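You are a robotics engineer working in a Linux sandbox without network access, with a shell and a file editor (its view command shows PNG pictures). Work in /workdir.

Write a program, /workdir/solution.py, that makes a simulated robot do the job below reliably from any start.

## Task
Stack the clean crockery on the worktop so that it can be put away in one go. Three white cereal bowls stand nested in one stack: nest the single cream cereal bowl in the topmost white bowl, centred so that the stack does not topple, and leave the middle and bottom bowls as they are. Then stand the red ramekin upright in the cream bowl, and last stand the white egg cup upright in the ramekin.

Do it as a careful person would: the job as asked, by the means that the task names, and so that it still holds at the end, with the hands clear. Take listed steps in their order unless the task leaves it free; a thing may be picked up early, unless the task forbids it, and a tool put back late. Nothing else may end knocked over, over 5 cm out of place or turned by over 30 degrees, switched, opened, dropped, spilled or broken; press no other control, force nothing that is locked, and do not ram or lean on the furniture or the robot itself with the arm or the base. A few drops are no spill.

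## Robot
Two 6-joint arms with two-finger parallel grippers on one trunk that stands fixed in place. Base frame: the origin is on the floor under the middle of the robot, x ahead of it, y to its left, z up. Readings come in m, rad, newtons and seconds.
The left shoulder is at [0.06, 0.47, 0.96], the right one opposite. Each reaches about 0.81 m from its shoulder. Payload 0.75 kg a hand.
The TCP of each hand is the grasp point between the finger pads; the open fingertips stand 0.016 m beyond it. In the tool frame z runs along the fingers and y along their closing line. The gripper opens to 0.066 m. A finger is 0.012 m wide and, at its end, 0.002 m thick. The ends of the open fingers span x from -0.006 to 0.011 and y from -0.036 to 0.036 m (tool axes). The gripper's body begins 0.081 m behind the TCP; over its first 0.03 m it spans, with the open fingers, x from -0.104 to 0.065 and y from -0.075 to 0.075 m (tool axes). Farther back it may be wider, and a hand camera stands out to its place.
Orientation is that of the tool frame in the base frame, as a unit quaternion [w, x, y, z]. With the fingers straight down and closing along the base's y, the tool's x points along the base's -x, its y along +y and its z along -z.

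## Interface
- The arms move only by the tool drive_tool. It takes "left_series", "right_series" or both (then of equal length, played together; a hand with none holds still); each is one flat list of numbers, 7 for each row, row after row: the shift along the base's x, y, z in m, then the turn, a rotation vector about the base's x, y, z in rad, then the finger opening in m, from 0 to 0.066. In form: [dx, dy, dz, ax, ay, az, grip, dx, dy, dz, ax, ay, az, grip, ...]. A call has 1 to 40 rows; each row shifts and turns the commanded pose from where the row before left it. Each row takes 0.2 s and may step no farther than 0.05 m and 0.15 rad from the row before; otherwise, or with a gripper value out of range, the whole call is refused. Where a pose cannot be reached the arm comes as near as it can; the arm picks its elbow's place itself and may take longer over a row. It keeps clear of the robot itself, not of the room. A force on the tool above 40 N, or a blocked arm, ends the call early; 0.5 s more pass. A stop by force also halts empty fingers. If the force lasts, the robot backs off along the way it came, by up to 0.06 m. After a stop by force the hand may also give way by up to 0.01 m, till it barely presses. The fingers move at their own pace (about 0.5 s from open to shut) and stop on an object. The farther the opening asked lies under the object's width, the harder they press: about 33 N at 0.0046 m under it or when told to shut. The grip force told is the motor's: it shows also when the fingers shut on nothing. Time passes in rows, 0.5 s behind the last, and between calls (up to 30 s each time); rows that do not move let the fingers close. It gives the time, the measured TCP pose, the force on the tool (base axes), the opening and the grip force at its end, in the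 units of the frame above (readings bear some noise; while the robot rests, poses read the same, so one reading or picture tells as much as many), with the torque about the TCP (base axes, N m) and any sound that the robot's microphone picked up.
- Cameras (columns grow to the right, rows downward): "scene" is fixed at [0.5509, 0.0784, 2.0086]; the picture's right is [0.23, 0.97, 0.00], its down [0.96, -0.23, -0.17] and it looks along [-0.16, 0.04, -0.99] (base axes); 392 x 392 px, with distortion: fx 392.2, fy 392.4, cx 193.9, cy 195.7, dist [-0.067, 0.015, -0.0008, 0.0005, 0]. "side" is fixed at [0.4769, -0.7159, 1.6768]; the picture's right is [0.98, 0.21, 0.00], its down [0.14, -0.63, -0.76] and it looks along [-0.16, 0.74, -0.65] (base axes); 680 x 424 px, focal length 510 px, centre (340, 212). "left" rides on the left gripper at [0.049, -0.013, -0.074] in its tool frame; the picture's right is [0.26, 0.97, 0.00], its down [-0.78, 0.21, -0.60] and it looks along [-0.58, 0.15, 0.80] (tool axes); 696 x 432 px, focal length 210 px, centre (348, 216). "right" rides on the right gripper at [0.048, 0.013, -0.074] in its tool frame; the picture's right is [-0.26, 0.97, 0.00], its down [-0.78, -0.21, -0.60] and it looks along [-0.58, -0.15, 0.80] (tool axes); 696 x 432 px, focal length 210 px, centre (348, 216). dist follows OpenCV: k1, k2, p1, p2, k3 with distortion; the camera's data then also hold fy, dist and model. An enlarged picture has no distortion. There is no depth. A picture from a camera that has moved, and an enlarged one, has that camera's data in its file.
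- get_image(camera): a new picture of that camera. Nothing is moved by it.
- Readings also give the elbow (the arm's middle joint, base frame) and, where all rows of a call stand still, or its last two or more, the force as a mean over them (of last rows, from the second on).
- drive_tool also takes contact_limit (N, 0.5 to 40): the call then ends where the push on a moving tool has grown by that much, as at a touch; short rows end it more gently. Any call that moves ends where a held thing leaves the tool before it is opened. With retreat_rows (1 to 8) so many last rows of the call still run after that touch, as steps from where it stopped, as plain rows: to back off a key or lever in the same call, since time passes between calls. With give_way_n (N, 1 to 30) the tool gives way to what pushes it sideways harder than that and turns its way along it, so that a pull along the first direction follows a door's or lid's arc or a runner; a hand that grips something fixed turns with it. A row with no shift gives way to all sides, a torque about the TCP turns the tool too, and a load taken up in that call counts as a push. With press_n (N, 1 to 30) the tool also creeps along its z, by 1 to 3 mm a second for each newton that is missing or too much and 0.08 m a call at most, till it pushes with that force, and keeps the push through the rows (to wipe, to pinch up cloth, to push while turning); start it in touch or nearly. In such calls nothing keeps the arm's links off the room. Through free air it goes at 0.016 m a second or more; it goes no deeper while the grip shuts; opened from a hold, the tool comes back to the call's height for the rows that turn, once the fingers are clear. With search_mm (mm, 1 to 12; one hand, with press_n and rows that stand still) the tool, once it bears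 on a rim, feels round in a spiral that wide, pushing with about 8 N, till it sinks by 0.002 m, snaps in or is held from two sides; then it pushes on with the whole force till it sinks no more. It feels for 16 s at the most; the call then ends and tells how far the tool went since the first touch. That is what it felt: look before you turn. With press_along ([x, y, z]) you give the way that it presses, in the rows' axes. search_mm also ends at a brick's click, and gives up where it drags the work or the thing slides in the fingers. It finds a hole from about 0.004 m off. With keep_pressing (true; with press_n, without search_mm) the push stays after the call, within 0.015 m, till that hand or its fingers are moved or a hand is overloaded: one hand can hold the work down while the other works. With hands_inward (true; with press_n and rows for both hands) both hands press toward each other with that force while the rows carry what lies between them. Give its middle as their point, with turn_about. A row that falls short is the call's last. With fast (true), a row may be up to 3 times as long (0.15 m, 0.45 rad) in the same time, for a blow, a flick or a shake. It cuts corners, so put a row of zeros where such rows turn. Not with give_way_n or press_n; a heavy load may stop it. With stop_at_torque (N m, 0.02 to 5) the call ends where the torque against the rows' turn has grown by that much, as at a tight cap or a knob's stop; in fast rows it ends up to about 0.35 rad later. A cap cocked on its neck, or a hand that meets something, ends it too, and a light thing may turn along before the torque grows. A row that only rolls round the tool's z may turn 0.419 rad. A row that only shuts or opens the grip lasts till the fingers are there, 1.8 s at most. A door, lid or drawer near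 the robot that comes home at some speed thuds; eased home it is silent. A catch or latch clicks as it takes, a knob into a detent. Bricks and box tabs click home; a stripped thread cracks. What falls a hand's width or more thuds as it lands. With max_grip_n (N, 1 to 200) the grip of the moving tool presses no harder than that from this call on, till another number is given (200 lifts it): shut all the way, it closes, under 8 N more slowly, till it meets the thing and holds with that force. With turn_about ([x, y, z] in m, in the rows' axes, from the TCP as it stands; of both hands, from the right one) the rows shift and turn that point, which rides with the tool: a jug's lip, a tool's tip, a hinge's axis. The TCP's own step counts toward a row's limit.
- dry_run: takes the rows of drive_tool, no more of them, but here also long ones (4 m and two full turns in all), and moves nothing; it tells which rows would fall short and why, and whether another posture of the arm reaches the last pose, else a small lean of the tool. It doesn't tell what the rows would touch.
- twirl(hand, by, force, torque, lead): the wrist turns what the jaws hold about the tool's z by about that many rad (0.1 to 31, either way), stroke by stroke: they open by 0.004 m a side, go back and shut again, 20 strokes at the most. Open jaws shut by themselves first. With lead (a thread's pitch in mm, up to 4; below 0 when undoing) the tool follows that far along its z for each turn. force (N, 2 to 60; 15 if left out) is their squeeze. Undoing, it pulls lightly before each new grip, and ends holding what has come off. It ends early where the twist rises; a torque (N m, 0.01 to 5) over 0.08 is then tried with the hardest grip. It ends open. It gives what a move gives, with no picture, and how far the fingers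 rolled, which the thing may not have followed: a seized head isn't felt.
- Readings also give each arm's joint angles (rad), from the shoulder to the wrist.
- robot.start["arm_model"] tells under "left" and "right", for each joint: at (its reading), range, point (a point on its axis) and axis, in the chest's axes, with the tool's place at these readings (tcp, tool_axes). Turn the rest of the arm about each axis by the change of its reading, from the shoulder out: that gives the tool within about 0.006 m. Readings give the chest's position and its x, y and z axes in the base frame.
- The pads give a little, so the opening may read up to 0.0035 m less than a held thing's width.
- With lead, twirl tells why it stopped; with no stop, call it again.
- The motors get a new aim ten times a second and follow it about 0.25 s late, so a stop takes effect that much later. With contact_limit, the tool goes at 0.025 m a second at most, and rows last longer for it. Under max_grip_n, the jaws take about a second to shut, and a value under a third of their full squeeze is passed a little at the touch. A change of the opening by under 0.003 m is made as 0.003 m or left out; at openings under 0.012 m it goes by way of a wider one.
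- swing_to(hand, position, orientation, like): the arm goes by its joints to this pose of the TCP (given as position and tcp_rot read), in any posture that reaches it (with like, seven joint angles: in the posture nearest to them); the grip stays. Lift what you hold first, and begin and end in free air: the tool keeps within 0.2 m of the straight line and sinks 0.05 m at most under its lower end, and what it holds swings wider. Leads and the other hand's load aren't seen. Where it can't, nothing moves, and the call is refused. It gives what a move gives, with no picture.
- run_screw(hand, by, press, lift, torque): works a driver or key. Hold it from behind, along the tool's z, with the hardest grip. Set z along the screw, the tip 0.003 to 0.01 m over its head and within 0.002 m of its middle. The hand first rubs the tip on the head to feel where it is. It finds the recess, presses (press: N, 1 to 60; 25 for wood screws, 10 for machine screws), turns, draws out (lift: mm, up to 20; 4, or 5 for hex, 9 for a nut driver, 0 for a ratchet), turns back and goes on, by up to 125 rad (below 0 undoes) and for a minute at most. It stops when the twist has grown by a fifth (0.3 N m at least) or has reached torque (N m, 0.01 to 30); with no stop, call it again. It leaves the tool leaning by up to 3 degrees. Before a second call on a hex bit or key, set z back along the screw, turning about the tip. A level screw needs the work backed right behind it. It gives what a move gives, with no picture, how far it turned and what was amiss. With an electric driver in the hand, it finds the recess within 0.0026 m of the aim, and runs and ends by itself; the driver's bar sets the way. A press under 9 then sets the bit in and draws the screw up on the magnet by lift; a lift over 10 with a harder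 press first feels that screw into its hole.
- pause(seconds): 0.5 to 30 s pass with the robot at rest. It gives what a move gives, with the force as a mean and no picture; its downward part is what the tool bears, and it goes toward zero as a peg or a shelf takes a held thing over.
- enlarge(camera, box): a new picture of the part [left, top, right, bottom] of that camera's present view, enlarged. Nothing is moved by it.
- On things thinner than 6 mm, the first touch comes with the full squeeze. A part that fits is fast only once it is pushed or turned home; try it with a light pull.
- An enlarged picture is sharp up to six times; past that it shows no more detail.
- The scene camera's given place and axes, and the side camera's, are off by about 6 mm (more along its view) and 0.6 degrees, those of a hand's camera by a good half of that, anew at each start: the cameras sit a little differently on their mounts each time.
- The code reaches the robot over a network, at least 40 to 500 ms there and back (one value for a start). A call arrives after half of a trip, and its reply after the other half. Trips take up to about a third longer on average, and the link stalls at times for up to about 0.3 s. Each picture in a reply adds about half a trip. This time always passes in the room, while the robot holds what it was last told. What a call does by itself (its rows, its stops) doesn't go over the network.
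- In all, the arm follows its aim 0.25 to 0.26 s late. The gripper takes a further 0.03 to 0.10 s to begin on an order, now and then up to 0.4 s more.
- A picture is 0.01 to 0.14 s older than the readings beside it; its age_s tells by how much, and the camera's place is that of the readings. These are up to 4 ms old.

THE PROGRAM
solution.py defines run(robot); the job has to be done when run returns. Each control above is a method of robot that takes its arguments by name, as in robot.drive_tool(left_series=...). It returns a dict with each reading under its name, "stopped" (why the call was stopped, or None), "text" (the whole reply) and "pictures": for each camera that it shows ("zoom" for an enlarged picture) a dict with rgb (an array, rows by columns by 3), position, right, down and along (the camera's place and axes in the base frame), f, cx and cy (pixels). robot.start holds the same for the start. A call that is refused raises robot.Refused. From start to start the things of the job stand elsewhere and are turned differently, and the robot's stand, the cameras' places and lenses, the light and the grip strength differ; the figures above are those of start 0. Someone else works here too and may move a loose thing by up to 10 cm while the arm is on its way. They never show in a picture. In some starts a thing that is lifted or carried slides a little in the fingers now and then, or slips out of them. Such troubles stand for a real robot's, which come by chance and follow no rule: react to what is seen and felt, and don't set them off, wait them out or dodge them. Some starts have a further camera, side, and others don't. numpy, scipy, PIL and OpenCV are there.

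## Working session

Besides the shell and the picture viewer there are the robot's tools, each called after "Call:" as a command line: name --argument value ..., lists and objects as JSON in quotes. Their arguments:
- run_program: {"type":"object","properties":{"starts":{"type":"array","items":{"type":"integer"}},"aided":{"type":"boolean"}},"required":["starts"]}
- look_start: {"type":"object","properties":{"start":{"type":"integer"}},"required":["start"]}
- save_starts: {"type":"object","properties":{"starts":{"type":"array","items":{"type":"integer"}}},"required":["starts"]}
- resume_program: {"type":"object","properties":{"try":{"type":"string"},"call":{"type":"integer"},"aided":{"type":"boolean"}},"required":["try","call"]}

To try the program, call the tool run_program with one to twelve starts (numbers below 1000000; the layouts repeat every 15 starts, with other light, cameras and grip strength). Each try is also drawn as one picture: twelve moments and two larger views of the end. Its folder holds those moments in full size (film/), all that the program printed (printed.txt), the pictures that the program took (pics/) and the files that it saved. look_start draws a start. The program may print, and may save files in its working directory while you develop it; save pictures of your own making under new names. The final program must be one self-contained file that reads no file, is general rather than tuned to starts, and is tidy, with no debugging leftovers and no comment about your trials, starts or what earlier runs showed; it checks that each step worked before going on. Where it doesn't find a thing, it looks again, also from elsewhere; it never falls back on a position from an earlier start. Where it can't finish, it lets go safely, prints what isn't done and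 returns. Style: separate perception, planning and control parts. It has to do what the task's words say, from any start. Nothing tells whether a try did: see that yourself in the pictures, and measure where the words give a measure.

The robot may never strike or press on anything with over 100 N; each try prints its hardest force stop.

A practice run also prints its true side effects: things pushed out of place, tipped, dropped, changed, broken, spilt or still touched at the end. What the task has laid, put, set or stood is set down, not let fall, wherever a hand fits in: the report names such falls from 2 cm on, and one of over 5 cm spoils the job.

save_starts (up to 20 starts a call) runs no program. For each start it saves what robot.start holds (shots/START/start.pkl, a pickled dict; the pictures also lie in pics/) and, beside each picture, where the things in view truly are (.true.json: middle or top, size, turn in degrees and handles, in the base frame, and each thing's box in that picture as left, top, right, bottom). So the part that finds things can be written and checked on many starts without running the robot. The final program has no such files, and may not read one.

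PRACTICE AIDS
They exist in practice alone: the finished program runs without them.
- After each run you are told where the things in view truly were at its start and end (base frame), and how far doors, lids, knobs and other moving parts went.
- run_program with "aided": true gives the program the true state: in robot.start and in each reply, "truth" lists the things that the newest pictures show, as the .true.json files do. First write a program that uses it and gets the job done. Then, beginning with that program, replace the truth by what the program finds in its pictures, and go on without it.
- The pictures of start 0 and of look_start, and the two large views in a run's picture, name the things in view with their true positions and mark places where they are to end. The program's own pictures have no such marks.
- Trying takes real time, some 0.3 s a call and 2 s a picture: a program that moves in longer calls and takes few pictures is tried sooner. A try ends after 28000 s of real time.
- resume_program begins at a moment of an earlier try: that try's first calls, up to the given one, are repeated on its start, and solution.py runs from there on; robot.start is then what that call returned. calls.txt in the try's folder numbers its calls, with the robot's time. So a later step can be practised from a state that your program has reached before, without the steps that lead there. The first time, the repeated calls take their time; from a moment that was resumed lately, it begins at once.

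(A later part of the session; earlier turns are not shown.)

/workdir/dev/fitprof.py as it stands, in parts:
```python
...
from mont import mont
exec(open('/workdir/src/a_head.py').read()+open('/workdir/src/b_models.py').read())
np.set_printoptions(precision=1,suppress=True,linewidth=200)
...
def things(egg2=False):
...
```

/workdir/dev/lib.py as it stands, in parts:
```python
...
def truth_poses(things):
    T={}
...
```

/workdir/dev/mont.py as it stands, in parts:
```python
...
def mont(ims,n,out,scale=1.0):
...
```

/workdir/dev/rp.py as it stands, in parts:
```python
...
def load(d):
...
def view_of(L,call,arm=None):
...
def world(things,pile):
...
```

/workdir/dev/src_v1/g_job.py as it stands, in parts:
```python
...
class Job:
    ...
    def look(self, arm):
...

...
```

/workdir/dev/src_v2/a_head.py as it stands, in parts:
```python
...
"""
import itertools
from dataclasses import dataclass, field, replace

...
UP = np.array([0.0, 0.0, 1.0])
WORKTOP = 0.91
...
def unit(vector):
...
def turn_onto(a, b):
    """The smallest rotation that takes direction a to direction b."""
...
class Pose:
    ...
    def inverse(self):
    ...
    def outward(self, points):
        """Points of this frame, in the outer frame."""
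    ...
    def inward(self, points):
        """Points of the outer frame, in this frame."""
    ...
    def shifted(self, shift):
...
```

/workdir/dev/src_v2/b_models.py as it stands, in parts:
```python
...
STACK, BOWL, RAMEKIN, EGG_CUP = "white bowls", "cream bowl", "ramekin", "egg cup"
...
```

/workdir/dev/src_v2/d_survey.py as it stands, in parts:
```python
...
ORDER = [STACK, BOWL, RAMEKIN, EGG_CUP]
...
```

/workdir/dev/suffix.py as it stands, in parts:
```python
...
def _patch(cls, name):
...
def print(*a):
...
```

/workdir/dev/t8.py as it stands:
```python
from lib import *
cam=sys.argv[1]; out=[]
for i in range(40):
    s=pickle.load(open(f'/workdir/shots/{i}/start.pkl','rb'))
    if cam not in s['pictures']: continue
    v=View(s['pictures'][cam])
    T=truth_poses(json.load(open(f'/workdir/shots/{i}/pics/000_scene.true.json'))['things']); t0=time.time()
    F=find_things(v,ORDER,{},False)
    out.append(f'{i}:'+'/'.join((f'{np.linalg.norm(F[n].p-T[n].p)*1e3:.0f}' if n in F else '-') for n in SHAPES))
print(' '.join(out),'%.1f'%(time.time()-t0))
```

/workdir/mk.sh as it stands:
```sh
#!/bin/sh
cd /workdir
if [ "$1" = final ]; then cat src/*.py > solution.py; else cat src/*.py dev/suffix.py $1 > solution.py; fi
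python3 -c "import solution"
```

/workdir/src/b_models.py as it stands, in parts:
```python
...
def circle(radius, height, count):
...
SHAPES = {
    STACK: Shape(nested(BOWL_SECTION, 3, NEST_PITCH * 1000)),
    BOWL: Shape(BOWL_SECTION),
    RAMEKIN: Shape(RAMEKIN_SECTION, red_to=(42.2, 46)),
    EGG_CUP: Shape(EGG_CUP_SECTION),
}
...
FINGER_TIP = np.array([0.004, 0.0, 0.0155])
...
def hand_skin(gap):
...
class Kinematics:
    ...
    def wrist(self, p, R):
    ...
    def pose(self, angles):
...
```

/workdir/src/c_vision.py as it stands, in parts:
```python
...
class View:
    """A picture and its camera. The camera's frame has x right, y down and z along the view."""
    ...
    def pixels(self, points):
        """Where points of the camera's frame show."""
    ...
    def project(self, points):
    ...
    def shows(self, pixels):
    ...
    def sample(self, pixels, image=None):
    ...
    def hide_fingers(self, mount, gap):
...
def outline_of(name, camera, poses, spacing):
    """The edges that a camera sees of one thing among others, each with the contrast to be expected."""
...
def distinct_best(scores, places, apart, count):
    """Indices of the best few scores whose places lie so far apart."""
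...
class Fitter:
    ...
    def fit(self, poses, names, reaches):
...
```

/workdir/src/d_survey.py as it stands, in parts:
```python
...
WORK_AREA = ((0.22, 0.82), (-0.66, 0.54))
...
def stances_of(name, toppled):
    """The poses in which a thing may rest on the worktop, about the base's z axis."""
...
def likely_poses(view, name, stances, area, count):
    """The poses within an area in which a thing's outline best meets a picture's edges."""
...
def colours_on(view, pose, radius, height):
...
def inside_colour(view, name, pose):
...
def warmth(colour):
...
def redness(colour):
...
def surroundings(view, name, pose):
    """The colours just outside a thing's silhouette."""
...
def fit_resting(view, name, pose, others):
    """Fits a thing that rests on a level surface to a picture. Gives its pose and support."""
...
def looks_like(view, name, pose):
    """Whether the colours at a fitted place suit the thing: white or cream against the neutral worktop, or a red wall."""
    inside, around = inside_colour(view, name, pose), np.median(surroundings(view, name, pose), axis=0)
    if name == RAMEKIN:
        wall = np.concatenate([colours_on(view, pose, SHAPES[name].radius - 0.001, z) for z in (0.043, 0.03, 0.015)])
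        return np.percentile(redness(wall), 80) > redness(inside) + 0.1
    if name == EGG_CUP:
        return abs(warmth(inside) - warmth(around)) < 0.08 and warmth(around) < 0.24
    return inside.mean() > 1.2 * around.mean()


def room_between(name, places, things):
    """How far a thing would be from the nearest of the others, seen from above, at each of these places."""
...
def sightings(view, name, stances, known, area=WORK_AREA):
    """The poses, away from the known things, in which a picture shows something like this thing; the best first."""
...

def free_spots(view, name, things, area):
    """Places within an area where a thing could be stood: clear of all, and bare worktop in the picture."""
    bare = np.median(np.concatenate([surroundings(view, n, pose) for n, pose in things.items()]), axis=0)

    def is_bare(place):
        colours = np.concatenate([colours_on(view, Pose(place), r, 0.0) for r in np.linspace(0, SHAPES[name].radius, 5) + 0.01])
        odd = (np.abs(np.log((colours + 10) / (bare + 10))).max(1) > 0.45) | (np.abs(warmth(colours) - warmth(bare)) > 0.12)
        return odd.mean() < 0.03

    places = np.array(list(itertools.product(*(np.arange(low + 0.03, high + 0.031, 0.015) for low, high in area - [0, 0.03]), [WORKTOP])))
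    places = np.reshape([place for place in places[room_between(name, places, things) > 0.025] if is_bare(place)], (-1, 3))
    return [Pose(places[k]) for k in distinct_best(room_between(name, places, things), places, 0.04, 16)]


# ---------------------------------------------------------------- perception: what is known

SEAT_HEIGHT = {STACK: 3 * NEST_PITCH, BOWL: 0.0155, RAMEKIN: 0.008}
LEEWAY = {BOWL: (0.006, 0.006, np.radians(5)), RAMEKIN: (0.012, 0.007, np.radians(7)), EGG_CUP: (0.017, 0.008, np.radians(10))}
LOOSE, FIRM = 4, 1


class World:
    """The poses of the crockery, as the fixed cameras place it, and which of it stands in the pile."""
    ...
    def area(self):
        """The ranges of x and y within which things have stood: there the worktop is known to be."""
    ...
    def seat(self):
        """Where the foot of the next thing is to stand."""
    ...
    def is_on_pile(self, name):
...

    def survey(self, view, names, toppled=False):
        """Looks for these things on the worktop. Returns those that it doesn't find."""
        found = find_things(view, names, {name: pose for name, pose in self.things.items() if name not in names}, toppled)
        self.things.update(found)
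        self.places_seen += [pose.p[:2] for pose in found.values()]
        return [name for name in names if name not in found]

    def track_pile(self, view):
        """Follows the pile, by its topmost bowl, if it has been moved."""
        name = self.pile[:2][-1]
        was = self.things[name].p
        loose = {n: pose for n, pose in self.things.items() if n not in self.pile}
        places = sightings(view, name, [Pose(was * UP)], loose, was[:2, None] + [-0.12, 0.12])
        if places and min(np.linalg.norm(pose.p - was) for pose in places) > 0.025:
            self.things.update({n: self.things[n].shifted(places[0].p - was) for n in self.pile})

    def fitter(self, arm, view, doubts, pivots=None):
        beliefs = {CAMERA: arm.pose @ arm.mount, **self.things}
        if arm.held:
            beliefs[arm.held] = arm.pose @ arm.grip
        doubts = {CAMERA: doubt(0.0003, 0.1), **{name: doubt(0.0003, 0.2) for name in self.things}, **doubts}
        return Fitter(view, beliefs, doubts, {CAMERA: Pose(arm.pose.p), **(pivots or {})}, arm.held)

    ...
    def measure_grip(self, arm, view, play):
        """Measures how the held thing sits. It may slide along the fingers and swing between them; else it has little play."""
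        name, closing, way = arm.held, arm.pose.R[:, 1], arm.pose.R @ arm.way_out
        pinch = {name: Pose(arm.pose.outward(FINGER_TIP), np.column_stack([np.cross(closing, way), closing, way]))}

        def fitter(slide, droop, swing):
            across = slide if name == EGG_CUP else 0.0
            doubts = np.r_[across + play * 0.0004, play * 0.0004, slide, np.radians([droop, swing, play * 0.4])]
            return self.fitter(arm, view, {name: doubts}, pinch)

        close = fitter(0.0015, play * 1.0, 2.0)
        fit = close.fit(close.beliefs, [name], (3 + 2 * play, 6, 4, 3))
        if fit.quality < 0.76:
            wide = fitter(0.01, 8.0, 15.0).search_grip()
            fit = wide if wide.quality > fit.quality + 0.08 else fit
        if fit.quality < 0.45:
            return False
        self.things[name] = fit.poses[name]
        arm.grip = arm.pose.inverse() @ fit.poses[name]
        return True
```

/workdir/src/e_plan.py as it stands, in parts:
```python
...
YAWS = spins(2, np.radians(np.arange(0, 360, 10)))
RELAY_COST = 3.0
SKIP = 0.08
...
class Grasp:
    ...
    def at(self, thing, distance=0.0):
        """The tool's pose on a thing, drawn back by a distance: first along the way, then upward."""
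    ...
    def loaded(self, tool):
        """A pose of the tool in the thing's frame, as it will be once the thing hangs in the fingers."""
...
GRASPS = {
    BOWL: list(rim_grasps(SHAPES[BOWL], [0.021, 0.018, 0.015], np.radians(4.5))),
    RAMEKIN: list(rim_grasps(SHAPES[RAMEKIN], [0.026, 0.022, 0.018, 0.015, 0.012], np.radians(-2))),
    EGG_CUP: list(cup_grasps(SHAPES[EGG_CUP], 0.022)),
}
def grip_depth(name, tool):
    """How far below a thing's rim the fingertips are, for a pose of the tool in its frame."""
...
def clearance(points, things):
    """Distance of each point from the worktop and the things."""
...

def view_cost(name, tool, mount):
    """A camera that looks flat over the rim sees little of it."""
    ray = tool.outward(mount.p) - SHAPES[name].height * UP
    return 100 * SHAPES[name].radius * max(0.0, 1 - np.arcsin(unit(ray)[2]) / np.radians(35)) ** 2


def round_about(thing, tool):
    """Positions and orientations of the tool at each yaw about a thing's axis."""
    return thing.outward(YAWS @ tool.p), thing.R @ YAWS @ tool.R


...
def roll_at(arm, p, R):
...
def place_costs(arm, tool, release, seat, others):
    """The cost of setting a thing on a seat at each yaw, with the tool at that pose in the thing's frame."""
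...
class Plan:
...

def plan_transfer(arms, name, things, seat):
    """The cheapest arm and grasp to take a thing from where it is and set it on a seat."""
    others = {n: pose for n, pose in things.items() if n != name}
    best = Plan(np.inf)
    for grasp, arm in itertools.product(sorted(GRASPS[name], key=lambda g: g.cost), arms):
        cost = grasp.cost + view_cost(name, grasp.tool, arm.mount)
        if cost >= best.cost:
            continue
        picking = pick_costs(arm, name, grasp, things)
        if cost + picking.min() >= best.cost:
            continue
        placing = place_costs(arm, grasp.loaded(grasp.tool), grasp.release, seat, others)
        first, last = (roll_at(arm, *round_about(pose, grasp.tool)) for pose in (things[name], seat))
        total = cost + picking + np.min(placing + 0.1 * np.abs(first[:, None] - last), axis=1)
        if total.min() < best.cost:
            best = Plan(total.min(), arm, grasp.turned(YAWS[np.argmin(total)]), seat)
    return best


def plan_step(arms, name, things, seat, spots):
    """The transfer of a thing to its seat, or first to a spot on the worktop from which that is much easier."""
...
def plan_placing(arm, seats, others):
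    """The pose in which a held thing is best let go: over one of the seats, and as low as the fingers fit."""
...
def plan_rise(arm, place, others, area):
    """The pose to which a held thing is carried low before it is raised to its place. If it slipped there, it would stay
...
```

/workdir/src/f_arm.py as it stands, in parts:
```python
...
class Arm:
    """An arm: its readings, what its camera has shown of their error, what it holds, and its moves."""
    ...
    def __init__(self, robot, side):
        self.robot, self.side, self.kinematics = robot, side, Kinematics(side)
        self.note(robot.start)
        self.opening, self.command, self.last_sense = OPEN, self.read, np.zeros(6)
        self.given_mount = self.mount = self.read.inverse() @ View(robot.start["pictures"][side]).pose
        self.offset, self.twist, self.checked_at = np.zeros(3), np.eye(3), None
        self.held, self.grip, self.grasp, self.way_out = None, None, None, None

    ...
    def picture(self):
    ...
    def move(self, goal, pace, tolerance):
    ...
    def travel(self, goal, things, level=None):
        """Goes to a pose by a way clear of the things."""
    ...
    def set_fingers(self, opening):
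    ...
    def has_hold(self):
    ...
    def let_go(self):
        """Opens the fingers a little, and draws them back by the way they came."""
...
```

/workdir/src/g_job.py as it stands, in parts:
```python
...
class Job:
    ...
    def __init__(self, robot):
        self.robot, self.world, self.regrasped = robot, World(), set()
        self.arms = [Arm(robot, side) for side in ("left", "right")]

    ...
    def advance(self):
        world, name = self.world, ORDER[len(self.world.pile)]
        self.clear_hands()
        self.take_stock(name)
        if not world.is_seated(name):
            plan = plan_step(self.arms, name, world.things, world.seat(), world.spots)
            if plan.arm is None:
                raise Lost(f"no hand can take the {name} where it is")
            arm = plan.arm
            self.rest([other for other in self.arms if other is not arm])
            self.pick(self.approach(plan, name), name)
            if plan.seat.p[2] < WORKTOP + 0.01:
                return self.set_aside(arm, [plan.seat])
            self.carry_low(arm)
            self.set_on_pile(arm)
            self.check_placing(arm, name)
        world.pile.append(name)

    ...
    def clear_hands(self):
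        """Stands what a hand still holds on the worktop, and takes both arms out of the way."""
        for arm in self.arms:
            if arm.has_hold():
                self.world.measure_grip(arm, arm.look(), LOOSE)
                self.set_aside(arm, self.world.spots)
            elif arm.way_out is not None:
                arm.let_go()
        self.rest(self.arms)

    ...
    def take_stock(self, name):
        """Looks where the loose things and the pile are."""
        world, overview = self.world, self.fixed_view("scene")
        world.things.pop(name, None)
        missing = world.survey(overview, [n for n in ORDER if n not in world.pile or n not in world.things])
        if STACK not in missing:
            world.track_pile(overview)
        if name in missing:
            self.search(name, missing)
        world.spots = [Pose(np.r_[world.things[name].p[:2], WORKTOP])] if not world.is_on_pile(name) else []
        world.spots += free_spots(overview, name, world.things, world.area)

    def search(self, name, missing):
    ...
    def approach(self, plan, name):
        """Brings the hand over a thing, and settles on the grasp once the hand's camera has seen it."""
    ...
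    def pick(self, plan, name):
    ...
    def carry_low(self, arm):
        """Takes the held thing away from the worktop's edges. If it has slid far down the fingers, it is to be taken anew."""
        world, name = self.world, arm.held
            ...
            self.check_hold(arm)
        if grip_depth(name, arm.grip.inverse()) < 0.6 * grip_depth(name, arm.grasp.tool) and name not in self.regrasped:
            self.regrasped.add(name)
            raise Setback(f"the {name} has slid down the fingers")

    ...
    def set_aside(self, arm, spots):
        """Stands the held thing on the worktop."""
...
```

```bash
cd /workdir && python3 - <<'E'
s=open('src/e_plan.py').read()
a=s.index('def view_cost'); b=s.index('def round_about')
s=s[:a]+'''@functools.cache
def sight_costs(arm, name):
    """For each grasp, how poorly the hand's camera sees the held thing, and the pile under it."""
    shape, below = SHAPES[name], ORDER[ORDER.index(name) - 1]
    poses = {name: Pose(np.zeros(3)), below: Pose(-(SEAT_HEIGHT[below] + 0.05) * UP)}
    costs = []
    for grasp in GRASPS[name]:
        camera = grasp.loaded(grasp.tool) @ arm.mount
        edges = poses[below].outward(outline_of(below, camera, poses, 0.006).points)
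        rim, pile = (arm.field_of_view.shows(arm.field_of_view.pixels(camera.inward(points)))
                     for points in (circle(shape.radius, shape.height, 72), edges))
        steepness = np.arcsin(unit(camera.p - shape.height * UP)[2]) / np.radians(35)
        costs.append((100 * shape.radius * (max(1 - steepness, 0) ** 2 + 1.5 * max(1 - rim.mean() / 0.5, 0)),
                      12 * max(1 - pile.sum() * 0.006 / (3 * SHAPES[below].radius), 0) ** 2))
    return np.array(costs)


'''+s[b:]
a=s.index("    best = Plan(np.inf)\n    for grasp, arm"); b=s.index("        if cost >= best.cost:")
s=s[:a]+'''    weights = [0.5, 0.0] if Plan(0, seat=seat).is_relay else [1.0, 1.0]
    options = [(grasp.cost + sight @ weights, arm, grasp) for arm in arms for grasp, sight in zip(GRASPS[name], sight_costs(arm, name))]
    best = Plan(np.inf)
    for cost, arm, grasp in sorted(options, key=lambda option: option[0]):
'''+s[b:]
s=s.replace('''        if cost >= best.cost:
            continue
        picking''','''        if cost >= best.cost:
            break
        picking''')
s=s.replace("Plan(0, seat=seat).is_relay","on_worktop(seat)")
s=s.replace('''def plan_transfer(''','''def on_worktop(seat):
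    return seat.p[2] < WORKTOP + 0.01


def plan_transfer(''')
s=s.replace('RELAY_COST = 3.0','RELAY_COST = 1.5')
open('src/e_plan.py','w').write(s)
s=open('src/a_head.py').read()
s=s.replace('import itertools\n','import functools\nimport itertools\n')
open('src/a_head.py','w').write(s)
s=open('src/f_arm.py').read()
s=s.replace('''        self.given_mount = self.mount = self.read.inverse() @ View(robot.start["pictures"][side]).pose
''','''        self.field_of_view = View(robot.start["pictures"][side])
        self.given_mount = self.mount = self.read.inverse() @ self.field_of_view.pose
        self.field_of_view.hide_fingers(self.mount, 0.004)
''')
open('src/f_arm.py','w').write(s)
s=open('src/g_job.py').read()
s=s.replace("if plan.seat.p[2] < WORKTOP + 0.01:","if on_worktop(plan.seat):")
open('src/g_job.py','w').write(s)

s=open('src/d_survey.py').read()
a=s.index('def free_spots'); b=s.index('# ---------------------------------------------------------------- perception: what is known')
s=s[:a]+'''def free_spots(view, name, things, area):
    """Places within an area where one of the things could be stood: clear of the others, and bare worktop in the picture."""
    radius, others = SHAPES[name].radius, {n: pose for n, pose in things.items() if n != name}
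    bare = np.median(np.concatenate([surroundings(view, n, pose) for n, pose in things.items()]), axis=0)
    disc = np.concatenate([circle(r, 0.0, 36) for r in np.linspace(0.01, radius + 0.01, 5)])

    def is_bare(place):
        points = place + disc
        colours = view.sample(view.project(points)[:, None])[:, 0]
        odd = (np.abs(np.log((colours + 10) / (bare + 10))).max(1) > 0.45) | (np.abs(warmth(colours) - warmth(bare)) > 0.12)
        return np.mean(odd & (room_between(name, points, things) + radius > 0.025)) < 0.03

    ranges = [np.arange(low + 0.03, high, 0.015) for low, high in area]
    places = np.reshape(list(itertools.product(*ranges, [WORKTOP])), (-1, 3))
    places = np.reshape([place for place in places[room_between(name, places, others) > 0.025] if is_bare(place)], (-1, 3))
    rooms = np.minimum(room_between(name, places, others), 0.06) - 0.1 * np.linalg.norm(places - things[STACK].p, axis=1)
    return [Pose(places[k]) for k in distinct_best(rooms, places, 0.05, 12)]


'''+s[b:]
open('src/d_survey.py','w').write(s)
E
cat > dev/t7.py <<'E'
from lib import *
np.set_printoptions(precision=2)
r=pickle.load(open('/workdir/shots/0/start.pkl','rb'))
class R: start=r
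arms=[Arm(R,'left'),Arm(R,'right')]
for i in map(int,sys.argv[1:]) if len(sys.argv)>1 else range(15):
    T=truth_poses(json.load(open(f'/workdir/shots/{i}/pics/000_scene.true.json'))['things'])
    v=View(pickle.load(open(f'/workdir/shots/{i}/start.pkl','rb'))['pictures']['scene'])
    W=World(); W.survey(v,ORDER); S=dict(W.things); W.things=T
    for n in (BOWL,RAMEKIN,EGG_CUP):
      for k in range(3):
        t0=time.time(); seat=W.seat(); spots=free_spots(v,n,S,W.area) if k==0 else []
        spots=[Pose(np.r_[(x.p+T[STACK].p-S[STACK].p)[:2],WORKTOP]) for x in spots]
        P=plan_step(arms,n,T,seat,spots)
        if P.arm:
            g=P.grasp; K=P.arm.kinematics; a=g.at(T[n]); arm=P.arm; arm.grip=g.loaded(g.tool).inverse(); arm.grasp=g; r0=arm.read; arm.read=a.shifted(.04*UP); arm.held=n; arm.gap=0.004 if n!=EGG_CUP else 0.045
            e=plan_placing(arm,[P.seat],W.others(n)); t1=time.time(); rise=plan_rise(arm,e,W.others(n),W.area); t1=time.time()-t1; arm.read=r0; b=e@arm.grip.inverse()
            tip=g.tool.outward(FINGER_TIP)
            room=clearance(b.outward(hand_skin(g.release)),W.others(n)); rp=clearance(a.outward(hand_skin(g.opening)),W.others(n))
            sign=np.sign(g.tool.R[:2,1]@tip[:2])
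            print(i,n[:5],P.arm.side[0],'cost %.1f d%.0f skew %+.0f/%+.0f open %.0f at %+4.0f'%(P.cost,(SHAPES[n].height-tip[2])*1e3,np.degrees(np.arcsin(-g.tool.R[:,0]@g.way)),sign,g.opening*1e3,np.degrees(np.arctan2(tip[1],tip[0]))),'span %.3f %.3f'%tuple(np.linalg.norm(K.wrist(x.p,x.R)) for x in(a,b)),'room %.0f %.0f'%(rp.min()*1e3,room.min()*1e3),len(spots),'%.0fs'%(time.time()-t0),(f'rise {(rise.p-T[n].p)[:2]}' if rise else 'NO RISE') if P.seat is seat else f'RELAY {T[n].p[:2]}->{P.seat.p[:2]}',flush=True)
            T[n]=P.seat
            if P.seat is seat: break
        else: print(i,n,'none',len(spots)); T[n]=seat; break
      W.pile.append(n)
E
cd dev; (python3 t7.py 0 1 2 3 4 5 6 > /tmp/a.txt & python3 t7.py 7 8 9 10 11 12 13 14 > /tmp/b.txt; wait); cat /tmp/a.txt /tmp/b.txt
```

```text
0 cream l cost 1.4 d18 skew -0/-1 open 34 at +170 span 0.404 0.516 room 45 5 9 3s rise [ 0.09 -0.06]
0 ramek r cost 6.2 d18 skew +20/+1 open 34 at +157 span 0.406 0.576 room 20 5 9 7s rise [ 0.15 -0.03]
0 egg c r cost 3.1 d20 skew -30/+1 open 66 at   -0 span 0.519 0.566 room 39 6 12 0s rise [-0.06  0.06]
1 cream r cost 3.5 d18 skew +10/+1 open 34 at -171 span 0.565 0.421 room 29 4 3 0s rise [-0. -0.]
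1 ramek r cost 1.2 d26 skew -0/+1 open 34 at +160 span 0.312 0.503 room 19 5 3 0s rise [0.09 0.06]
1 egg c r cost 2.0 d20 skew -30/+1 open 66 at  +40 span 0.442 0.450 room 23 6 8 0s rise [-0.03  0.03]
2 cream r cost 3.7 d18 skew -30/+1 open 34 at  -97 span 0.553 0.393 room 24 2 7 2s rise [ 0.06 -0.09]
2 ramek r cost 2.5 d26 skew +0/+1 open 34 at -110 span 0.445 0.517 room 19 5 6 0s rise [0.06 0.03]
2 egg c r cost 2.9 d20 skew -30/+1 open 66 at  +40 span 0.530 0.464 room 20 6 10 0s rise [-0.06 -0.03]
3 cream l cost 1.2 d21 skew -20/-1 open 34 at +118 span 0.544 0.454 room 40 42 7 3s RELAY [0.62 0.14]->[0.46 0.06]
3 cream r cost 3.2 d18 skew -20/+1 open 34 at  -98 span 0.558 0.515 room 34 3 0 0s rise [-0.   -0.03]
3 ramek r cost 6.9 d18 skew +20/+1 open 34 at +137 span 0.350 0.581 room 25 5 6 5s rise [0.12 0.03]
3 egg c r cost 3.7 d19 skew -40/-1 open 66 at  +40 span 0.510 0.539 room 40 6 10 1s rise [-0.03  0.03]
4 cream l cost 2.5 d18 skew -10/-1 open 34 at -171 span 0.464 0.551 room 44 4 6 0s rise [ 0.06 -0.09]
4 ramek r cost 1.5 d26 skew +0/+1 open 34 at +170 span 0.317 0.528 room 19 5 10 0s rise [0.12 0.12]
4 egg c r cost 1.1 d21 skew -25/-1 open 66 at   -0 span 0.456 0.491 room 39 6 12 0s rise [-0.06  0.03]
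5 cream l cost 2.4 d18 skew -10/-1 open 34 at +169 span 0.476 0.549 room 22 4 7 0s rise [ 0.03 -0.03]
5 ramek r cost 4.9 d18 skew +20/+1 open 34 at +147 span 0.324 0.558 room 25 5 8 4s rise [0.12 0.09]
5 egg c r cost 3.6 d19 skew -40/-1 open 66 at  +50 span 0.524 0.510 room 40 6 12 1s rise [-0.03  0.  ]
6 cream r cost 2.5 d18 skew -10/+1 open 34 at -129 span 0.553 0.420 room 14 4 2 0s rise [-0.03 -0.  ]
6 ramek r cost 1.5 d26 skew +0/+1 open 34 at -160 span 0.331 0.497 room 19 5 0 0s rise [0.   0.03]
6 egg c r cost 1.0 d21 skew -25/-1 open 66 at  +30 span 0.395 0.472 room 39 6 1 0s rise [0.   0.06]
7 cream l cost 1.4 d18 skew +0/-1 open 34 at +180 span 0.435 0.511 room 45 5 5 3s rise [-0.   -0.06]
7 ramek r cost 6.8 d18 skew +20/+1 open 34 at +157 span 0.349 0.581 room 25 5 4 5s rise [0.12 0.06]
7 egg c r cost 6.8 d19 skew -40/-1 open 66 at  +70 span 0.531 0.537 room 2 6 9 1s rise [-0.03 -0.03]
8 cream l cost 1.4 d18 skew -0/-1 open 34 at +170 span 0.442 0.455 room 41 5 5 0s rise [-0.03 -0.06]
8 ramek r cost 9.0 d15 skew +30/+1 open 34 at +146 span 0.317 0.566 room 27 5 7 7s rise [0.09 0.03]
8 egg c r cost 4.9 d19 skew -40/+1 open 66 at  +30 span 0.453 0.549 room 17 6 12 1s rise [0. 0.]
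9 cream r cost 1.7 d18 skew -10/+1 open 34 at -109 span 0.538 0.368 room 44 4 12 0s rise [ 0.03 -0.12]
9 ramek r cost 1.6 d26 skew -0/+1 open 34 at -140 span 0.293 0.445 room 19 5 6 0s rise [0.12 0.  ]
9 egg c r cost 1.8 d22 skew +5/-1 open 66 at  -10 span 0.538 0.484 room 26 6 11 0s rise [-0.06 -0.03]
10 cream l cost 4.9 d15 skew -40/-1 open 34 at +147 span 0.484 0.553 room 39 5 8 2s rise [ 0.03 -0.09]
10 ramek r cost 1.5 d26 skew +0/+1 open 34 at +180 span 0.353 0.518 room 19 5 10 0s rise [0.09 0.03]
10 egg c r cost 1.0 d21 skew -25/-1 open 66 at  -30 span 0.473 0.493 room 39 6 12 0s rise [0.   0.06]
11 cream l cost 4.9 d15 skew -40/-1 open 34 at  +97 span 0.442 0.553 room 39 5 5 1s rise [-0.03 -0.09]
11 ramek r cost 11.7 d12 skew +30/+1 open 34 at +147 span 0.394 0.589 room 30 4 3 3s rise [ 0.06 -0.  ]
11 egg c r cost 5.8 d19 skew -40/-1 open 66 at  +40 span 0.442 0.572 room 40 6 5 0s rise [0.   0.09]
12 cream l cost 1.7 d18 skew -10/-1 open 34 at -171 span 0.433 0.523 room 44 4 6 0s rise [ 0.03 -0.06]
12 ramek r cost 4.6 d18 skew +20/+1 open 34 at +147 span 0.331 0.551 room 25 5 6 4s rise [0.12 0.06]
12 egg c r cost 1.9 d20 skew -30/-1 open 66 at  +10 span 0.501 0.540 room 39 6 12 0s rise [-0.03  0.  ]
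13 cream l cost 0.6 d21 skew -10/-1 open 34 at +129 span 0.524 0.433 room 41 43 4 1s RELAY [0.52 0.06]->[0.39 0.05]
13 cream r cost 1.6 d18 skew +0/+1 open 34 at -140 span 0.542 0.423 room 32 5 0 0s rise [ 0.06 -0.03]
13 ramek r cost 1.5 d26 skew -0/+1 open 34 at -130 span 0.342 0.493 room 19 5 5 0s rise [0.06 0.  ]
13 egg c r cost 1.2 d22 skew +10/+0 open 66 at   +0 span 0.511 0.517 room 36 6 9 0s rise [-0.03  0.06]
14 cream l cost 4.3 d15 skew -40/-1 open 34 at  +87 span 0.418 0.537 room 39 5 10 3s rise [-0.06 -0.12]
14 ramek r cost 2.9 d22 skew +0/-1 open 34 at  -90 span 0.416 0.515 room 23 7 9 0s rise [0.09 0.03]
14 egg c r cost 1.4 d20 skew -30/+1 open 66 at  +40 span 0.486 0.445 room 39 6 11 0s rise [-0.06  0.06]
```

```bash
cd /workdir && python3 - <<'E'
s=open('src/e_plan.py').read()
a=s.index('@functools.cache'); b=s.index('def round_about')
s=s[:a]+'''@functools.cache
def sight_costs(arm, name):
    """For each grasp, how poorly the hand's camera sees the held thing, and the pile under it."""
    shape, view, under = SHAPES[name], arm.field_of_view, ORDER[:ORDER.index(name)][::-1][:2]
    depths = 0.05 + np.cumsum([SEAT_HEIGHT[n] for n in under])
    poses = {name: Pose(np.zeros(3)), **{n: Pose(-depth * UP) for n, depth in zip(under, depths)}}
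    costs = []
    for grasp in GRASPS[name]:
        camera = grasp.loaded(grasp.tool) @ arm.mount
        edges = np.concatenate([poses[n].outward(outline_of(n, camera, poses, 0.008).points) for n in under])
        rim, pile = (view.shows(view.pixels(camera.inward(points))) for points in (circle(shape.radius, shape.height, 72), edges))
        steepness = np.arcsin(unit(camera.p - shape.height * UP)[2]) / np.radians(35)
        flat, partial, hidden = np.maximum(1 - np.array([steepness, rim.mean() / 0.5, pile.sum() / 28]), 0)
        costs.append((1350 * shape.radius ** 2 * (flat ** 2 + 1.5 * partial), 12 * hidden ** 2))
    return np.array(costs)


'''+s[b:]
open('src/e_plan.py','w').write(s)
E
cd dev; python3 - <<'E'
from lib import *
r=pickle.load(open('/workdir/shots/0/start.pkl','rb'))
class R: start=r
arm=Arm(R,'right')
for n in ORDER[1:]:
    t0=time.time(); c=sight_costs(arm,n)
    print(n,'%.1fs'%(time.time()-t0),' '.join(f"{np.degrees(np.arcsin(-g.tool.R[:, 0] @ g.way)):+.0f}:{x[0]:.1f}/{x[1]:.1f}" for g,x in zip(GRASPS[n],c) if g.opening!=0.018 and (n==EGG_CUP or abs(grip_depth(n,g.tool)-.018)<.001)))
E
(python3 t7.py 0 1 2 3 4 5 6 > /tmp/a.txt & python3 t7.py 7 8 9 10 11 12 13 14 > /tmp/b.txt; wait); cat /tmp/a.txt /tmp/b.txt | cut -c1-110
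```

```text
cream bowl 1.1s +50:9.0/0.2 +40:6.7/0.0 +30:4.8/0.0 +20:1.6/0.0 +10:0.8/0.0 +0:0.3/0.0 -10:0.1/0.0 -20:0.1/0.0 -30:0.0/0.0 -40:0.1/0.0 -50:0.2/1.5 -50:0.0/7.4 -40:0.0/6.8 -30:0.0/1.9 -20:0.6/0.0 -10:2.2/0.0 +0:2.8/0.0 +10:3.5/0.0 +20:4.6/0.0 +30:4.9/0.0 +40:5.1/0.0 +50:7.9/1.9
ramekin 2.4s +50:2.8/0.0 +40:1.5/0.0 +30:0.9/0.0 +20:0.3/0.0 +10:0.1/0.0 +0:0.1/0.0 -10:0.0/0.0 -20:0.0/0.0 -30:0.0/0.6 -40:0.0/1.2 -50:0.0/2.2 -50:0.0/1.2 -40:0.0/1.0 -30:0.0/1.0 -20:0.0/0.8 -10:0.0/1.5 +0:0.0/1.5 +10:0.0/3.0 +20:0.0/3.0 +30:0.3/1.9 +40:1.1/0.6 +50:2.2/0.6
egg cup 0.1s -55:0.0/0.6 -50:0.0/0.0 -45:0.0/0.0 -40:0.0/0.0 -35:0.0/0.0 -30:0.0/0.0 -25:0.0/0.0 -20:0.0/0.0 -15:0.0/0.0 -10:0.0/0.0 -5:0.1/0.0 +0:0.2/0.0 +5:0.2/0.0 +10:0.3/0.0 +15:0.4/0.0 +20:0.9/0.0 +25:1.3/0.0 +30:1.3/0.0 +35:1.4/0.0 +40:1.5/0.0 +45:1.7/0.0 +50:1.9/0.0 +55:2.0/0.0
0 cream l cost 1.4 d18 skew -0/-1 open 34 at +170 span 0.404 0.516 room 45 5 9 2s rise [ 0.09 -0.06]
0 ramek r cost 6.0 d18 skew +20/+1 open 34 at +157 span 0.406 0.576 room 20 5 9 11s rise [ 0.15 -0.03]
0 egg c r cost 1.8 d18 skew -45/+1 open 66 at  +10 span 0.463 0.508 room 36 6 12 0s rise [-0.06  0.06]
1 cream r cost 3.5 d18 skew +10/+1 open 34 at -171 span 0.565 0.421 room 29 4 3 0s rise [-0. -0.]
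1 ramek r cost 1.2 d26 skew -0/+1 open 34 at +160 span 0.312 0.503 room 19 5 3 0s rise [0.09 0.06]
1 egg c r cost 1.8 d19 skew -40/-1 open 66 at  +50 span 0.420 0.418 room 29 6 8 0s rise [-0.03  0.  ]
2 cream r cost 3.7 d18 skew -30/+1 open 34 at  -97 span 0.553 0.393 room 24 2 7 2s rise [ 0.06 -0.09]
2 ramek r cost 2.4 d26 skew +0/+1 open 34 at -110 span 0.445 0.517 room 19 5 6 0s rise [0.06 0.03]
2 egg c r cost 1.8 d18 skew -45/-1 open 66 at  +50 span 0.496 0.416 room 34 6 10 0s rise [-0.03  0.  ]
3 cream l cost 1.2 d21 skew -20/-1 open 34 at +118 span 0.544 0.454 room 40 42 7 3s RELAY [0.62 0.14]->[0.46 0
3 cream r cost 3.2 d18 skew -20/+1 open 34 at  -98 span 0.558 0.515 room 34 3 0 0s rise [-0.   -0.03]
3 ramek r cost 6.7 d18 skew +20/+1 open 34 at +137 span 0.350 0.581 room 25 5 6 5s rise [0.12 0.03]
3 egg c r cost 1.8 d18 skew -45/+1 open 66 at  +30 span 0.484 0.513 room 36 6 10 0s rise [-0.03  0.06]
4 cream l cost 2.5 d18 skew -10/-1 open 34 at -171 span 0.464 0.551 room 44 4 6 0s rise [ 0.06 -0.09]
4 ramek r cost 1.5 d26 skew +0/+1 open 34 at +170 span 0.317 0.528 room 19 5 10 0s rise [0.12 0.12]
4 egg c r cost 0.9 d22 skew +15/-1 open 66 at  +10 span 0.493 0.528 room 39 6 12 0s rise [-0.06  0.06]
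5 cream l cost 2.4 d18 skew -10/-1 open 34 at +169 span 0.476 0.549 room 22 4 7 0s rise [ 0.03 -0.03]
5 ramek r cost 4.7 d18 skew +20/+1 open 34 at +147 span 0.324 0.558 room 25 5 8 4s rise [0.12 0.09]
5 egg c r cost 1.7 d18 skew -45/-1 open 66 at  +50 span 0.509 0.494 room 36 6 12 0s rise [-0.03  0.03]
6 cream r cost 2.5 d18 skew -10/+1 open 34 at -129 span 0.553 0.420 room 14 4 2 0s rise [-0.03 -0.  ]
6 ramek r cost 1.4 d26 skew +0/+1 open 34 at -160 span 0.331 0.497 room 19 5 0 0s rise [0.   0.03]
6 egg c r cost 0.6 d22 skew +15/-1 open 66 at  +10 span 0.433 0.505 room 36 6 1 0s rise [0.   0.03]
7 cream l cost 1.4 d18 skew +0/-1 open 34 at +180 span 0.435 0.511 room 45 5 5 2s rise [-0.   -0.06]
7 ramek r cost 6.6 d18 skew +20/+1 open 34 at +157 span 0.349 0.581 room 25 5 4 9s rise [0.12 0.06]
7 egg c r cost 4.6 d17 skew -50/+1 open 66 at  +70 span 0.504 0.506 room 9 7 9 1s rise [-0.03 -0.03]
8 cream l cost 1.4 d18 skew -0/-1 open 34 at +170 span 0.442 0.455 room 41 5 5 0s rise [-0.03 -0.06]
8 ramek r cost 8.7 d15 skew +30/+1 open 34 at +146 span 0.317 0.566 room 27 5 7 6s rise [0.09 0.03]
8 egg c r cost 2.8 d18 skew -45/+1 open 66 at  +30 span 0.437 0.533 room 18 6 12 0s rise [0. 0.]
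9 cream r cost 1.7 d18 skew -10/+1 open 34 at -109 span 0.538 0.368 room 44 4 12 0s rise [ 0.03 -0.12]
9 ramek r cost 1.5 d26 skew -0/+1 open 34 at -140 span 0.293 0.445 room 19 5 6 0s rise [0.12 0.  ]
9 egg c r cost 1.3 d22 skew +5/-1 open 66 at  -10 span 0.538 0.484 room 26 6 11 0s rise [-0.06 -0.03]
10 cream l cost 4.9 d15 skew -40/-1 open 34 at +147 span 0.484 0.553 room 39 5 8 2s rise [ 0.03 -0.09]
10 ramek r cost 1.4 d26 skew +0/+1 open 34 at +180 span 0.353 0.518 room 19 5 10 0s rise [0.09 0.03]
10 egg c r cost 0.7 d22 skew +15/-1 open 66 at  +10 span 0.495 0.519 room 39 6 12 0s rise [-0.03  0.06]
11 cream l cost 4.9 d15 skew -40/-1 open 34 at  +97 span 0.442 0.553 room 39 5 5 1s rise [-0.03 -0.09]
11 ramek r cost 11.3 d15 skew +30/+1 open 34 at +136 span 0.399 0.590 room 27 2 3 3s rise [ 0.06 -0.  ]
11 egg c r cost 2.6 d17 skew -50/-1 open 66 at  +50 span 0.425 0.539 room 24 7 5 0s rise [0.   0.09]
12 cream l cost 1.7 d18 skew -10/-1 open 34 at -171 span 0.433 0.523 room 44 4 6 0s rise [ 0.03 -0.06]
12 ramek r cost 4.4 d18 skew +20/+1 open 34 at +147 span 0.331 0.551 room 25 5 6 3s rise [0.12 0.06]
12 egg c r cost 1.5 d19 skew -40/-1 open 66 at  +10 span 0.469 0.507 room 40 6 12 0s rise [-0.06  0.03]
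13 cream l cost 0.6 d21 skew -10/-1 open 34 at +129 span 0.524 0.433 room 41 43 4 1s RELAY [0.52 0.06]->[0.39 
13 cream r cost 1.6 d18 skew +0/+1 open 34 at -140 span 0.542 0.423 room 32 5 0 0s rise [ 0.06 -0.03]
13 ramek r cost 1.5 d26 skew -0/+1 open 34 at -130 span 0.342 0.493 room 19 5 5 0s rise [0.06 0.  ]
13 egg c r cost 0.5 d22 skew +15/-1 open 66 at  +10 span 0.492 0.500 room 39 6 9 0s rise [-0.03  0.06]
14 cream l cost 4.3 d15 skew -40/-1 open 34 at  +87 span 0.418 0.537 room 39 5 10 2s rise [-0.06 -0.12]
14 ramek r cost 3.2 d18 skew -10/+1 open 34 at  -89 span 0.380 0.478 room 26 6 9 0s rise [0.09 0.03]
14 egg c r cost 1.0 d22 skew +15/-1 open 66 at  +10 span 0.543 0.498 room 39 6 11 0s rise [-0.09  0.06]
```

```bash
cd /workdir/dev && python3 - <<'E'
from rp import *
ims=[]
for d in sorted(glob.glob('../runs/009_*')):
    C,L=load(d); out=[]
    for kind,n,call,st,things,pile,args in C:
        if kind=='survey' and STACK in things and 'scene' in L[call][2]['pictures']:
            W=world(things,pile); v=view_of(L,call); name=pile[:2][-1]; was=W.things[name].p
            loose={k:p for k,p in W.things.items() if k not in pile}
            c=likely_poses(v,name,[Pose(was*UP)],was[:2,None]+[-0.12,0.12],4)
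            f=[fit_resting(v,name,p,loose) for p in c[:1]]
            rest={k:p for k,p in W.things.items() if k!=name}
            g=fit_resting(v,name,W.things[name],rest); h=fit_resting(v,STACK,W.things[STACK],W.others(STACK))
            out.append(f"P{n} L{len(pile)} {np.linalg.norm(f[0][0].p-was)*1e3:.0f}mm {f[0][1]:.2f} | {np.linalg.norm(g[0].p-was)*1e3:.0f}mm {g[1]:.2f};")
            if d.endswith('t6') and len(pile)==3 or d.endswith('28') and len(pile)==2 and len(ims)<1:
                u=v.project(was).astype(int); ims.append(cv2.resize(v.rgb[max(u[1]-60,0):u[1]+60,max(u[0]-80,0):u[0]+80,::-1].astype(np.uint8),None,fx=4,fy=4))
    print(d[8:],*out)
mont(ims,2,'../pics/v.png')
E
```

```text
009_start20 P15 L2 1mm 0.89 | 2mm 0.94; P20 L2 1mm 0.90 | 2mm 0.95; P34 L3 2mm 0.87 | 2mm 0.99;
009_start26 P13 L1 0mm 0.97 | 1mm 0.97; P27 L2 2mm 0.76 | 1mm 0.96; P32 L2 2mm 0.76 | 1mm 0.96; P37 L2 2mm 0.77 | 1mm 0.96; P52 L3 2mm 0.69 | 3mm 0.98;
009_start28 P12 L1 0mm 0.92 | 0mm 0.92; P26 L2 1mm 0.97 | 1mm 0.97; P27 L2 1mm 0.97 | 1mm 0.97; P42 L3 1mm 0.99 | 2mm 0.98;
009_start29 P13 L1 5mm 0.71 | 0mm 0.79; P25 L1 5mm 0.72 | 0mm 0.79; P42 L1 18mm 0.72 | 0mm 0.61; P43 L1 18mm 0.71 | 0mm 0.61; P46 L2 5mm 0.71 | 3mm 0.67; P60 L3 16mm 0.55 | 4mm 0.82;
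009_start6 P4 L1 0mm 0.85 | 0mm 0.85; P15 L1 0mm 0.85 | 0mm 0.85; P26 L1 0mm 0.85 | 0mm 0.85; P37 L1 0mm 0.85 | 0mm 0.85; P48 L1 0mm 0.84 | 0mm 0.84; P59 L1 0mm 0.85 | 0mm 0.85; P73 L2 5mm 0.91 | 5mm 0.91; P88 L3 31mm 0.72 | 5mm 0.95;
009_start9 P3 L1 0mm 0.92 | 0mm 0.92; P19 L2 2mm 0.95 | 2mm 0.89; P29 L2 2mm 0.94 | 2mm 0.89; P30 L2 2mm 0.93 | 2mm 0.89; P36 L2 2mm 0.95 | 2mm 0.89; P51 L3 2mm 0.99 | 2mm 1.00;
```

View /workdir/pics/v.png

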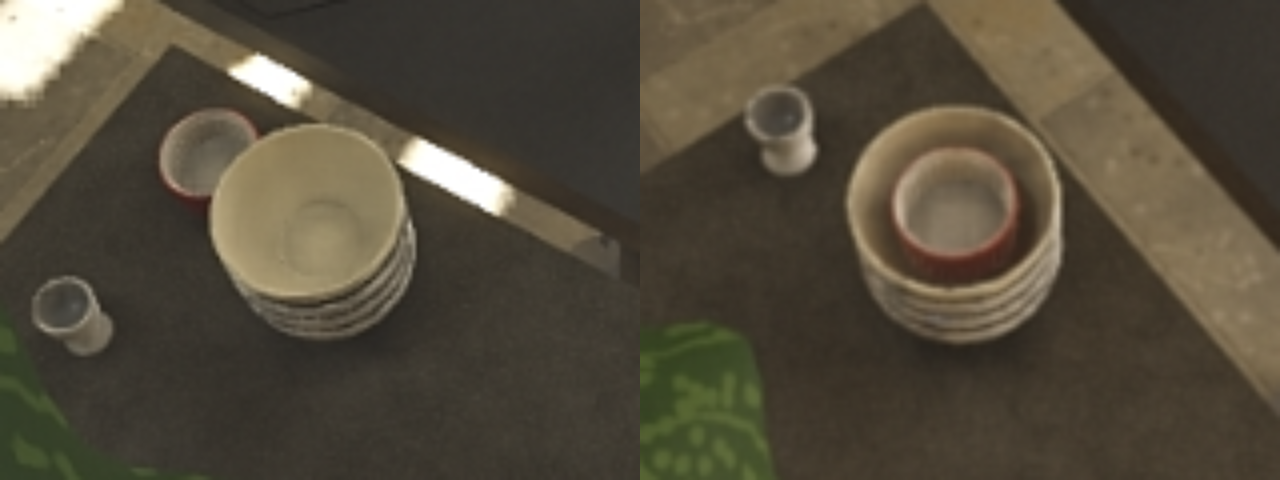

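```bash
cd /workdir/dev && python3 - <<'E'
from rp import *
for d,P in (('009_start28',26),('009_start9',29)):
    C,L=load('../runs/'+d)
    first=[c for c in C if c[0]=='survey' and RAMEKIN in c[4] ][0][4][RAMEKIN]
    for kind,n,call,st,things,pile,args in C:
        if kind=='survey' and n==P:
            W=world(things,pile); v=view_of(L,call); known={k:p for k,p in W.things.items() if k in pile}
            for p in likely_poses(v,RAMEKIN,stances_of(RAMEKIN,False),WORK_AREA,4)+[Pose(*first)]:
                q,s=fit_resting(v,RAMEKIN,p,known)
                shape=SHAPES[RAMEKIN]; wall = np.concatenate([colours_on(v, q, shape.radius - 0.001, z) for z in (0.043, 0.03, 0.015)])
                print(d,q.p*1e3,'%.2f'%s,looks_like(v,RAMEKIN,q),'room %.3f'%room_between(RAMEKIN,q.p,known),(100*np.percentile(redness(wall),[70,80,90,95])).round(),round(100*redness(inside_colour(v,RAMEKIN,q))))
E
```

```text
009_start28 [ 359.8 -305.8  910. ] 0.69 False room 0.041 [15. 17. 22. 27.] 10
009_start28 [692.1 336.2 910. ] 0.11 False room 0.450 [ 8. 10. 13. 14.] 4
009_start28 [ 563.2 -536.7  910. ] 0.19 False room 0.306 [ 8. 12. 15. 15.] 5
009_start28 [627.8 448.3 910. ] 0.13 False room 0.521 [10. 10. 12. 13.] 10
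009_start28 [ 359.6 -303.4  910. ] 0.74 False room 0.039 [16. 18. 21. 28.] 9
009_start9 [ 333.6 -415.   910. ] 0.67 False room 0.052 [21. 24. 29. 38.] 14
009_start9 [701.2  28.7 910. ] 0.24 False room 0.298 [23. 24. 24. 25.] 22
009_start9 [276.8 435.8 910. ] 0.12 False room 0.579 [18. 19. 19. 20.] 14
009_start9 [708.8 -25.3 910. ] 0.17 False room 0.270 [23. 24. 24. 24.] 21
009_start9 [ 330.7 -411.5  910. ] 0.60 True room 0.050 [19. 25. 32. 38.] 14
```

```bash
cd /workdir && python3 - <<'E'
s=open('src/d_survey.py').read()
s=s.replace("np.percentile(redness(wall), 80)","np.percentile(redness(wall), 95)")
a=s.index('    def track_pile'); b=s.index('    def fitter(self')
s=s[:a]+'''    def track_pile(self, view):
        """Follows the pile, by its topmost bowl, if it is no longer where it was."""
        name = self.pile[:2][-1]
        was = self.things[name].p
        if fit_resting(view, name, self.things[name], self.others(name))[1] > 0.55:
            return
        loose = {n: pose for n, pose in self.things.items() if n not in self.pile}
        places = sightings(view, name, [Pose(was * UP)], loose, was[:2, None] + [-0.12, 0.12])
        if places and min(np.linalg.norm(pose.p - was) for pose in places) > 0.03:
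            self.things.update({n: self.things[n].shifted(places[0].p - was) for n in self.pile})

'''+s[b:]
s=s.replace("fit = wide if wide.quality > fit.quality + 0.08 else fit","fit = wide if wide.quality > max(fit.quality + 0.08, 0.55) else fit")
open('src/d_survey.py','w').write(s)

s=open('src/g_job.py').read()
s=s.replace('''            if arm.has_hold():
                self.world.measure_grip(arm, arm.look(), LOOSE)
                self.set_aside(arm, self.world.spots)
''','''            if arm.has_hold():
                self.world.measure_grip(arm, arm.look(), LOOSE)
                self.set_aside(arm, self.world.spots + self.world.spot_under(arm.held, arm.pose @ arm.grip))
''')
s=s.replace('''        world.spots = [Pose(np.r_[world.things[name].p[:2], WORKTOP])] if not world.is_on_pile(name) else []
        world.spots += free_spots(overview, name, world.things, world.area)
''','''        world.spots = free_spots(overview, name, world.things, world.area) + world.spot_under(name, world.things[name])
''')
s=s.replace('''        if grip_depth(name, arm.grip.inverse()) < 0.6 * grip_depth(name, arm.grasp.tool) and name not in self.regrasped:
            self.regrasped.add(name)
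''','''        safe_depth = min(0.016, grip_depth(name, arm.grasp.tool) - 0.005)
        if grip_depth(name, arm.grip.inverse()) < safe_depth and self.regrasped.count(name) < 2:
            self.regrasped.append(name)
''').replace("World(), set()","World(), []")
open('src/g_job.py','w').write(s)
s=open('src/d_survey.py').read()
s=s.replace('''    def survey(self''','''    def spot_under(self, name, pose):
        """The spot on the worktop under a thing, in a list that is empty if the thing can't be stood there."""
        place = np.r_[pose.p[:2], WORKTOP]
        known = np.allclose(np.clip(place[:2], *self.area.T), place[:2], atol=0.02)
        return [Pose(place)] if known and room_between(name, place, self.others(name)) > 0.004 else []

    def survey(self''')
open('src/d_survey.py','w').write(s)
E
./mk.sh; cd dev;  python3 t8.py scene & python3 t8.py side; wait
```

```text
0:9/11/10/12 1:7/9/6/6 2:13/16/18/12 3:12/12/10/12 4:5/3/10/7 5:18/20/22/19 6:12/13/15/13 7:11/10/8/9 8:19/15/21/18 9:8/7/6/8 10:9/9/9/11 11:9/12/7/11 12:11/11/14/13 13:6/5/9/5 14:13/9/9/10 15:3/5/2/3 16:23/21/23/22 17:18/17/17/22 18:19/19/22/24 19:5/4/8/8 20:3/4/7/4 21:11/10/16/17 22:5/7/4/4 23:10/13/8/9 24:4/5/4/4 25:7/7/7/8 26:8/10/12/8 27:12/9/15/11 28:13/11/9/13 29:19/17/25/26 30:4/7/5/4 31:6/8/12/11 32:12/11/12/12 33:5/10/7/3 34:14/14/-/12 35:8/8/7/7 36:12/9/11/14 37:15/16/10/19 38:13/11/15/13 39:6/5/6/4 1.9
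0:4/7/4/4 1:6/6/4/5 2:8/9/6/8 3:12/16/9/11 4:7/7/11/10 5:13/24/9/9 6:8/13/5/5 7:2/2/0/2 8:7/9/8/8 9:4/5/6/5 10:4/5/3/3 11:10/14/5/4 12:15/15/15/13 13:10/14/10/11 14:8/8/7/5 15:3/4/4/4 16:1/1/3/2 17:3/2/5/5 18:2/4/4/3 19:4/4/4/3 20:-/-/7/7 21:3/2/2/2 22:9/15/7/8 23:8/11/8/8 24:3/2/4/5 25:8/2/5/6 26:5/5/5/6 27:5/5/5/5 28:15/22/17/12 29:2/5/3/3 30:12/9/9/6 31:13/12/22/15 32:6/5/5/5 33:-/-/10/12 34:4/5/4/4 35:13/14/12/12 36:15/19/11/10 37:7/8/7/6 38:4/2/9/9 39:6/6/7/6 2.1
```

```bash
cd /workdir && cat > dev/hook1.py <<'E'

def _topple(job, name):
    w = job.world; job.clear_hands(); job.take_stock(name); arm = job.arms[1]
    plan = plan_transfer([arm], name, w.things, w.things[name]); job.pick(job.approach(plan, name), name)
    spot = max(w.spots, key=lambda s: room_between(name, s.p, w.others(name)) - 1.0 * np.linalg.norm(s.p[:2] - [0.47, -0.3]))
    best = None
    for st in stances_of(name, True)[1:]:
        st = Pose(st.p, st.R).shifted(spot.p * [1, 1, 0]); R = turn_onto(st.axis, unit(st.axis + 0.45 * UP)) @ st.R
        st = Pose(st.p + 0.002 * UP, R); c = place_costs(arm, arm.grip.inverse(), 0.06 if name == EGG_CUP else 0.03, st, w.others(name))
        c = c + 0.3 * np.abs(roll_at(arm, *round_about(st, arm.grip.inverse())) - roll_at(arm, arm.read.p, arm.read.R))
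        if best is None or c.min() < best[0]: best = (c.min(), Pose(st.p, st.R @ YAWS[np.argmin(c)]))
    print('topple', name, '%.1f' % best[0])
    arm.travel(best[1].shifted(0.03 * UP) @ arm.grip.inverse(), w.things)
    arm.move(best[1] @ arm.grip.inverse(), arm.SLOW, 0.003)
    arm.set_fingers(0.066 if name == EGG_CUP else 0.03); arm.let_go(); arm.move(arm.pose.shifted(0.05 * UP), arm.CAREFUL, 0.01)
_TOPPLE = [EGG_CUP]; _OFF = {BOWL: 0.010}
@_patch(Job, 'advance')
def _(old, s):
    while _TOPPLE:
        _topple(s, _TOPPLE[0]); _TOPPLE.pop(0)
    return old(s)
@_patch(Job, 'set_on_pile')
def _(old, s, arm):
    off = _OFF.pop(arm.held, None)
    if off is None: return old(s, arm)
    w = s.world; w.seat = lambda: World.seat(w).shifted(np.array([0, off, 0.6 * off]))
    try: old(s, arm)
    finally: del w.seat
E
./mk.sh dev/hook1.py
```

```text
(no output)
```

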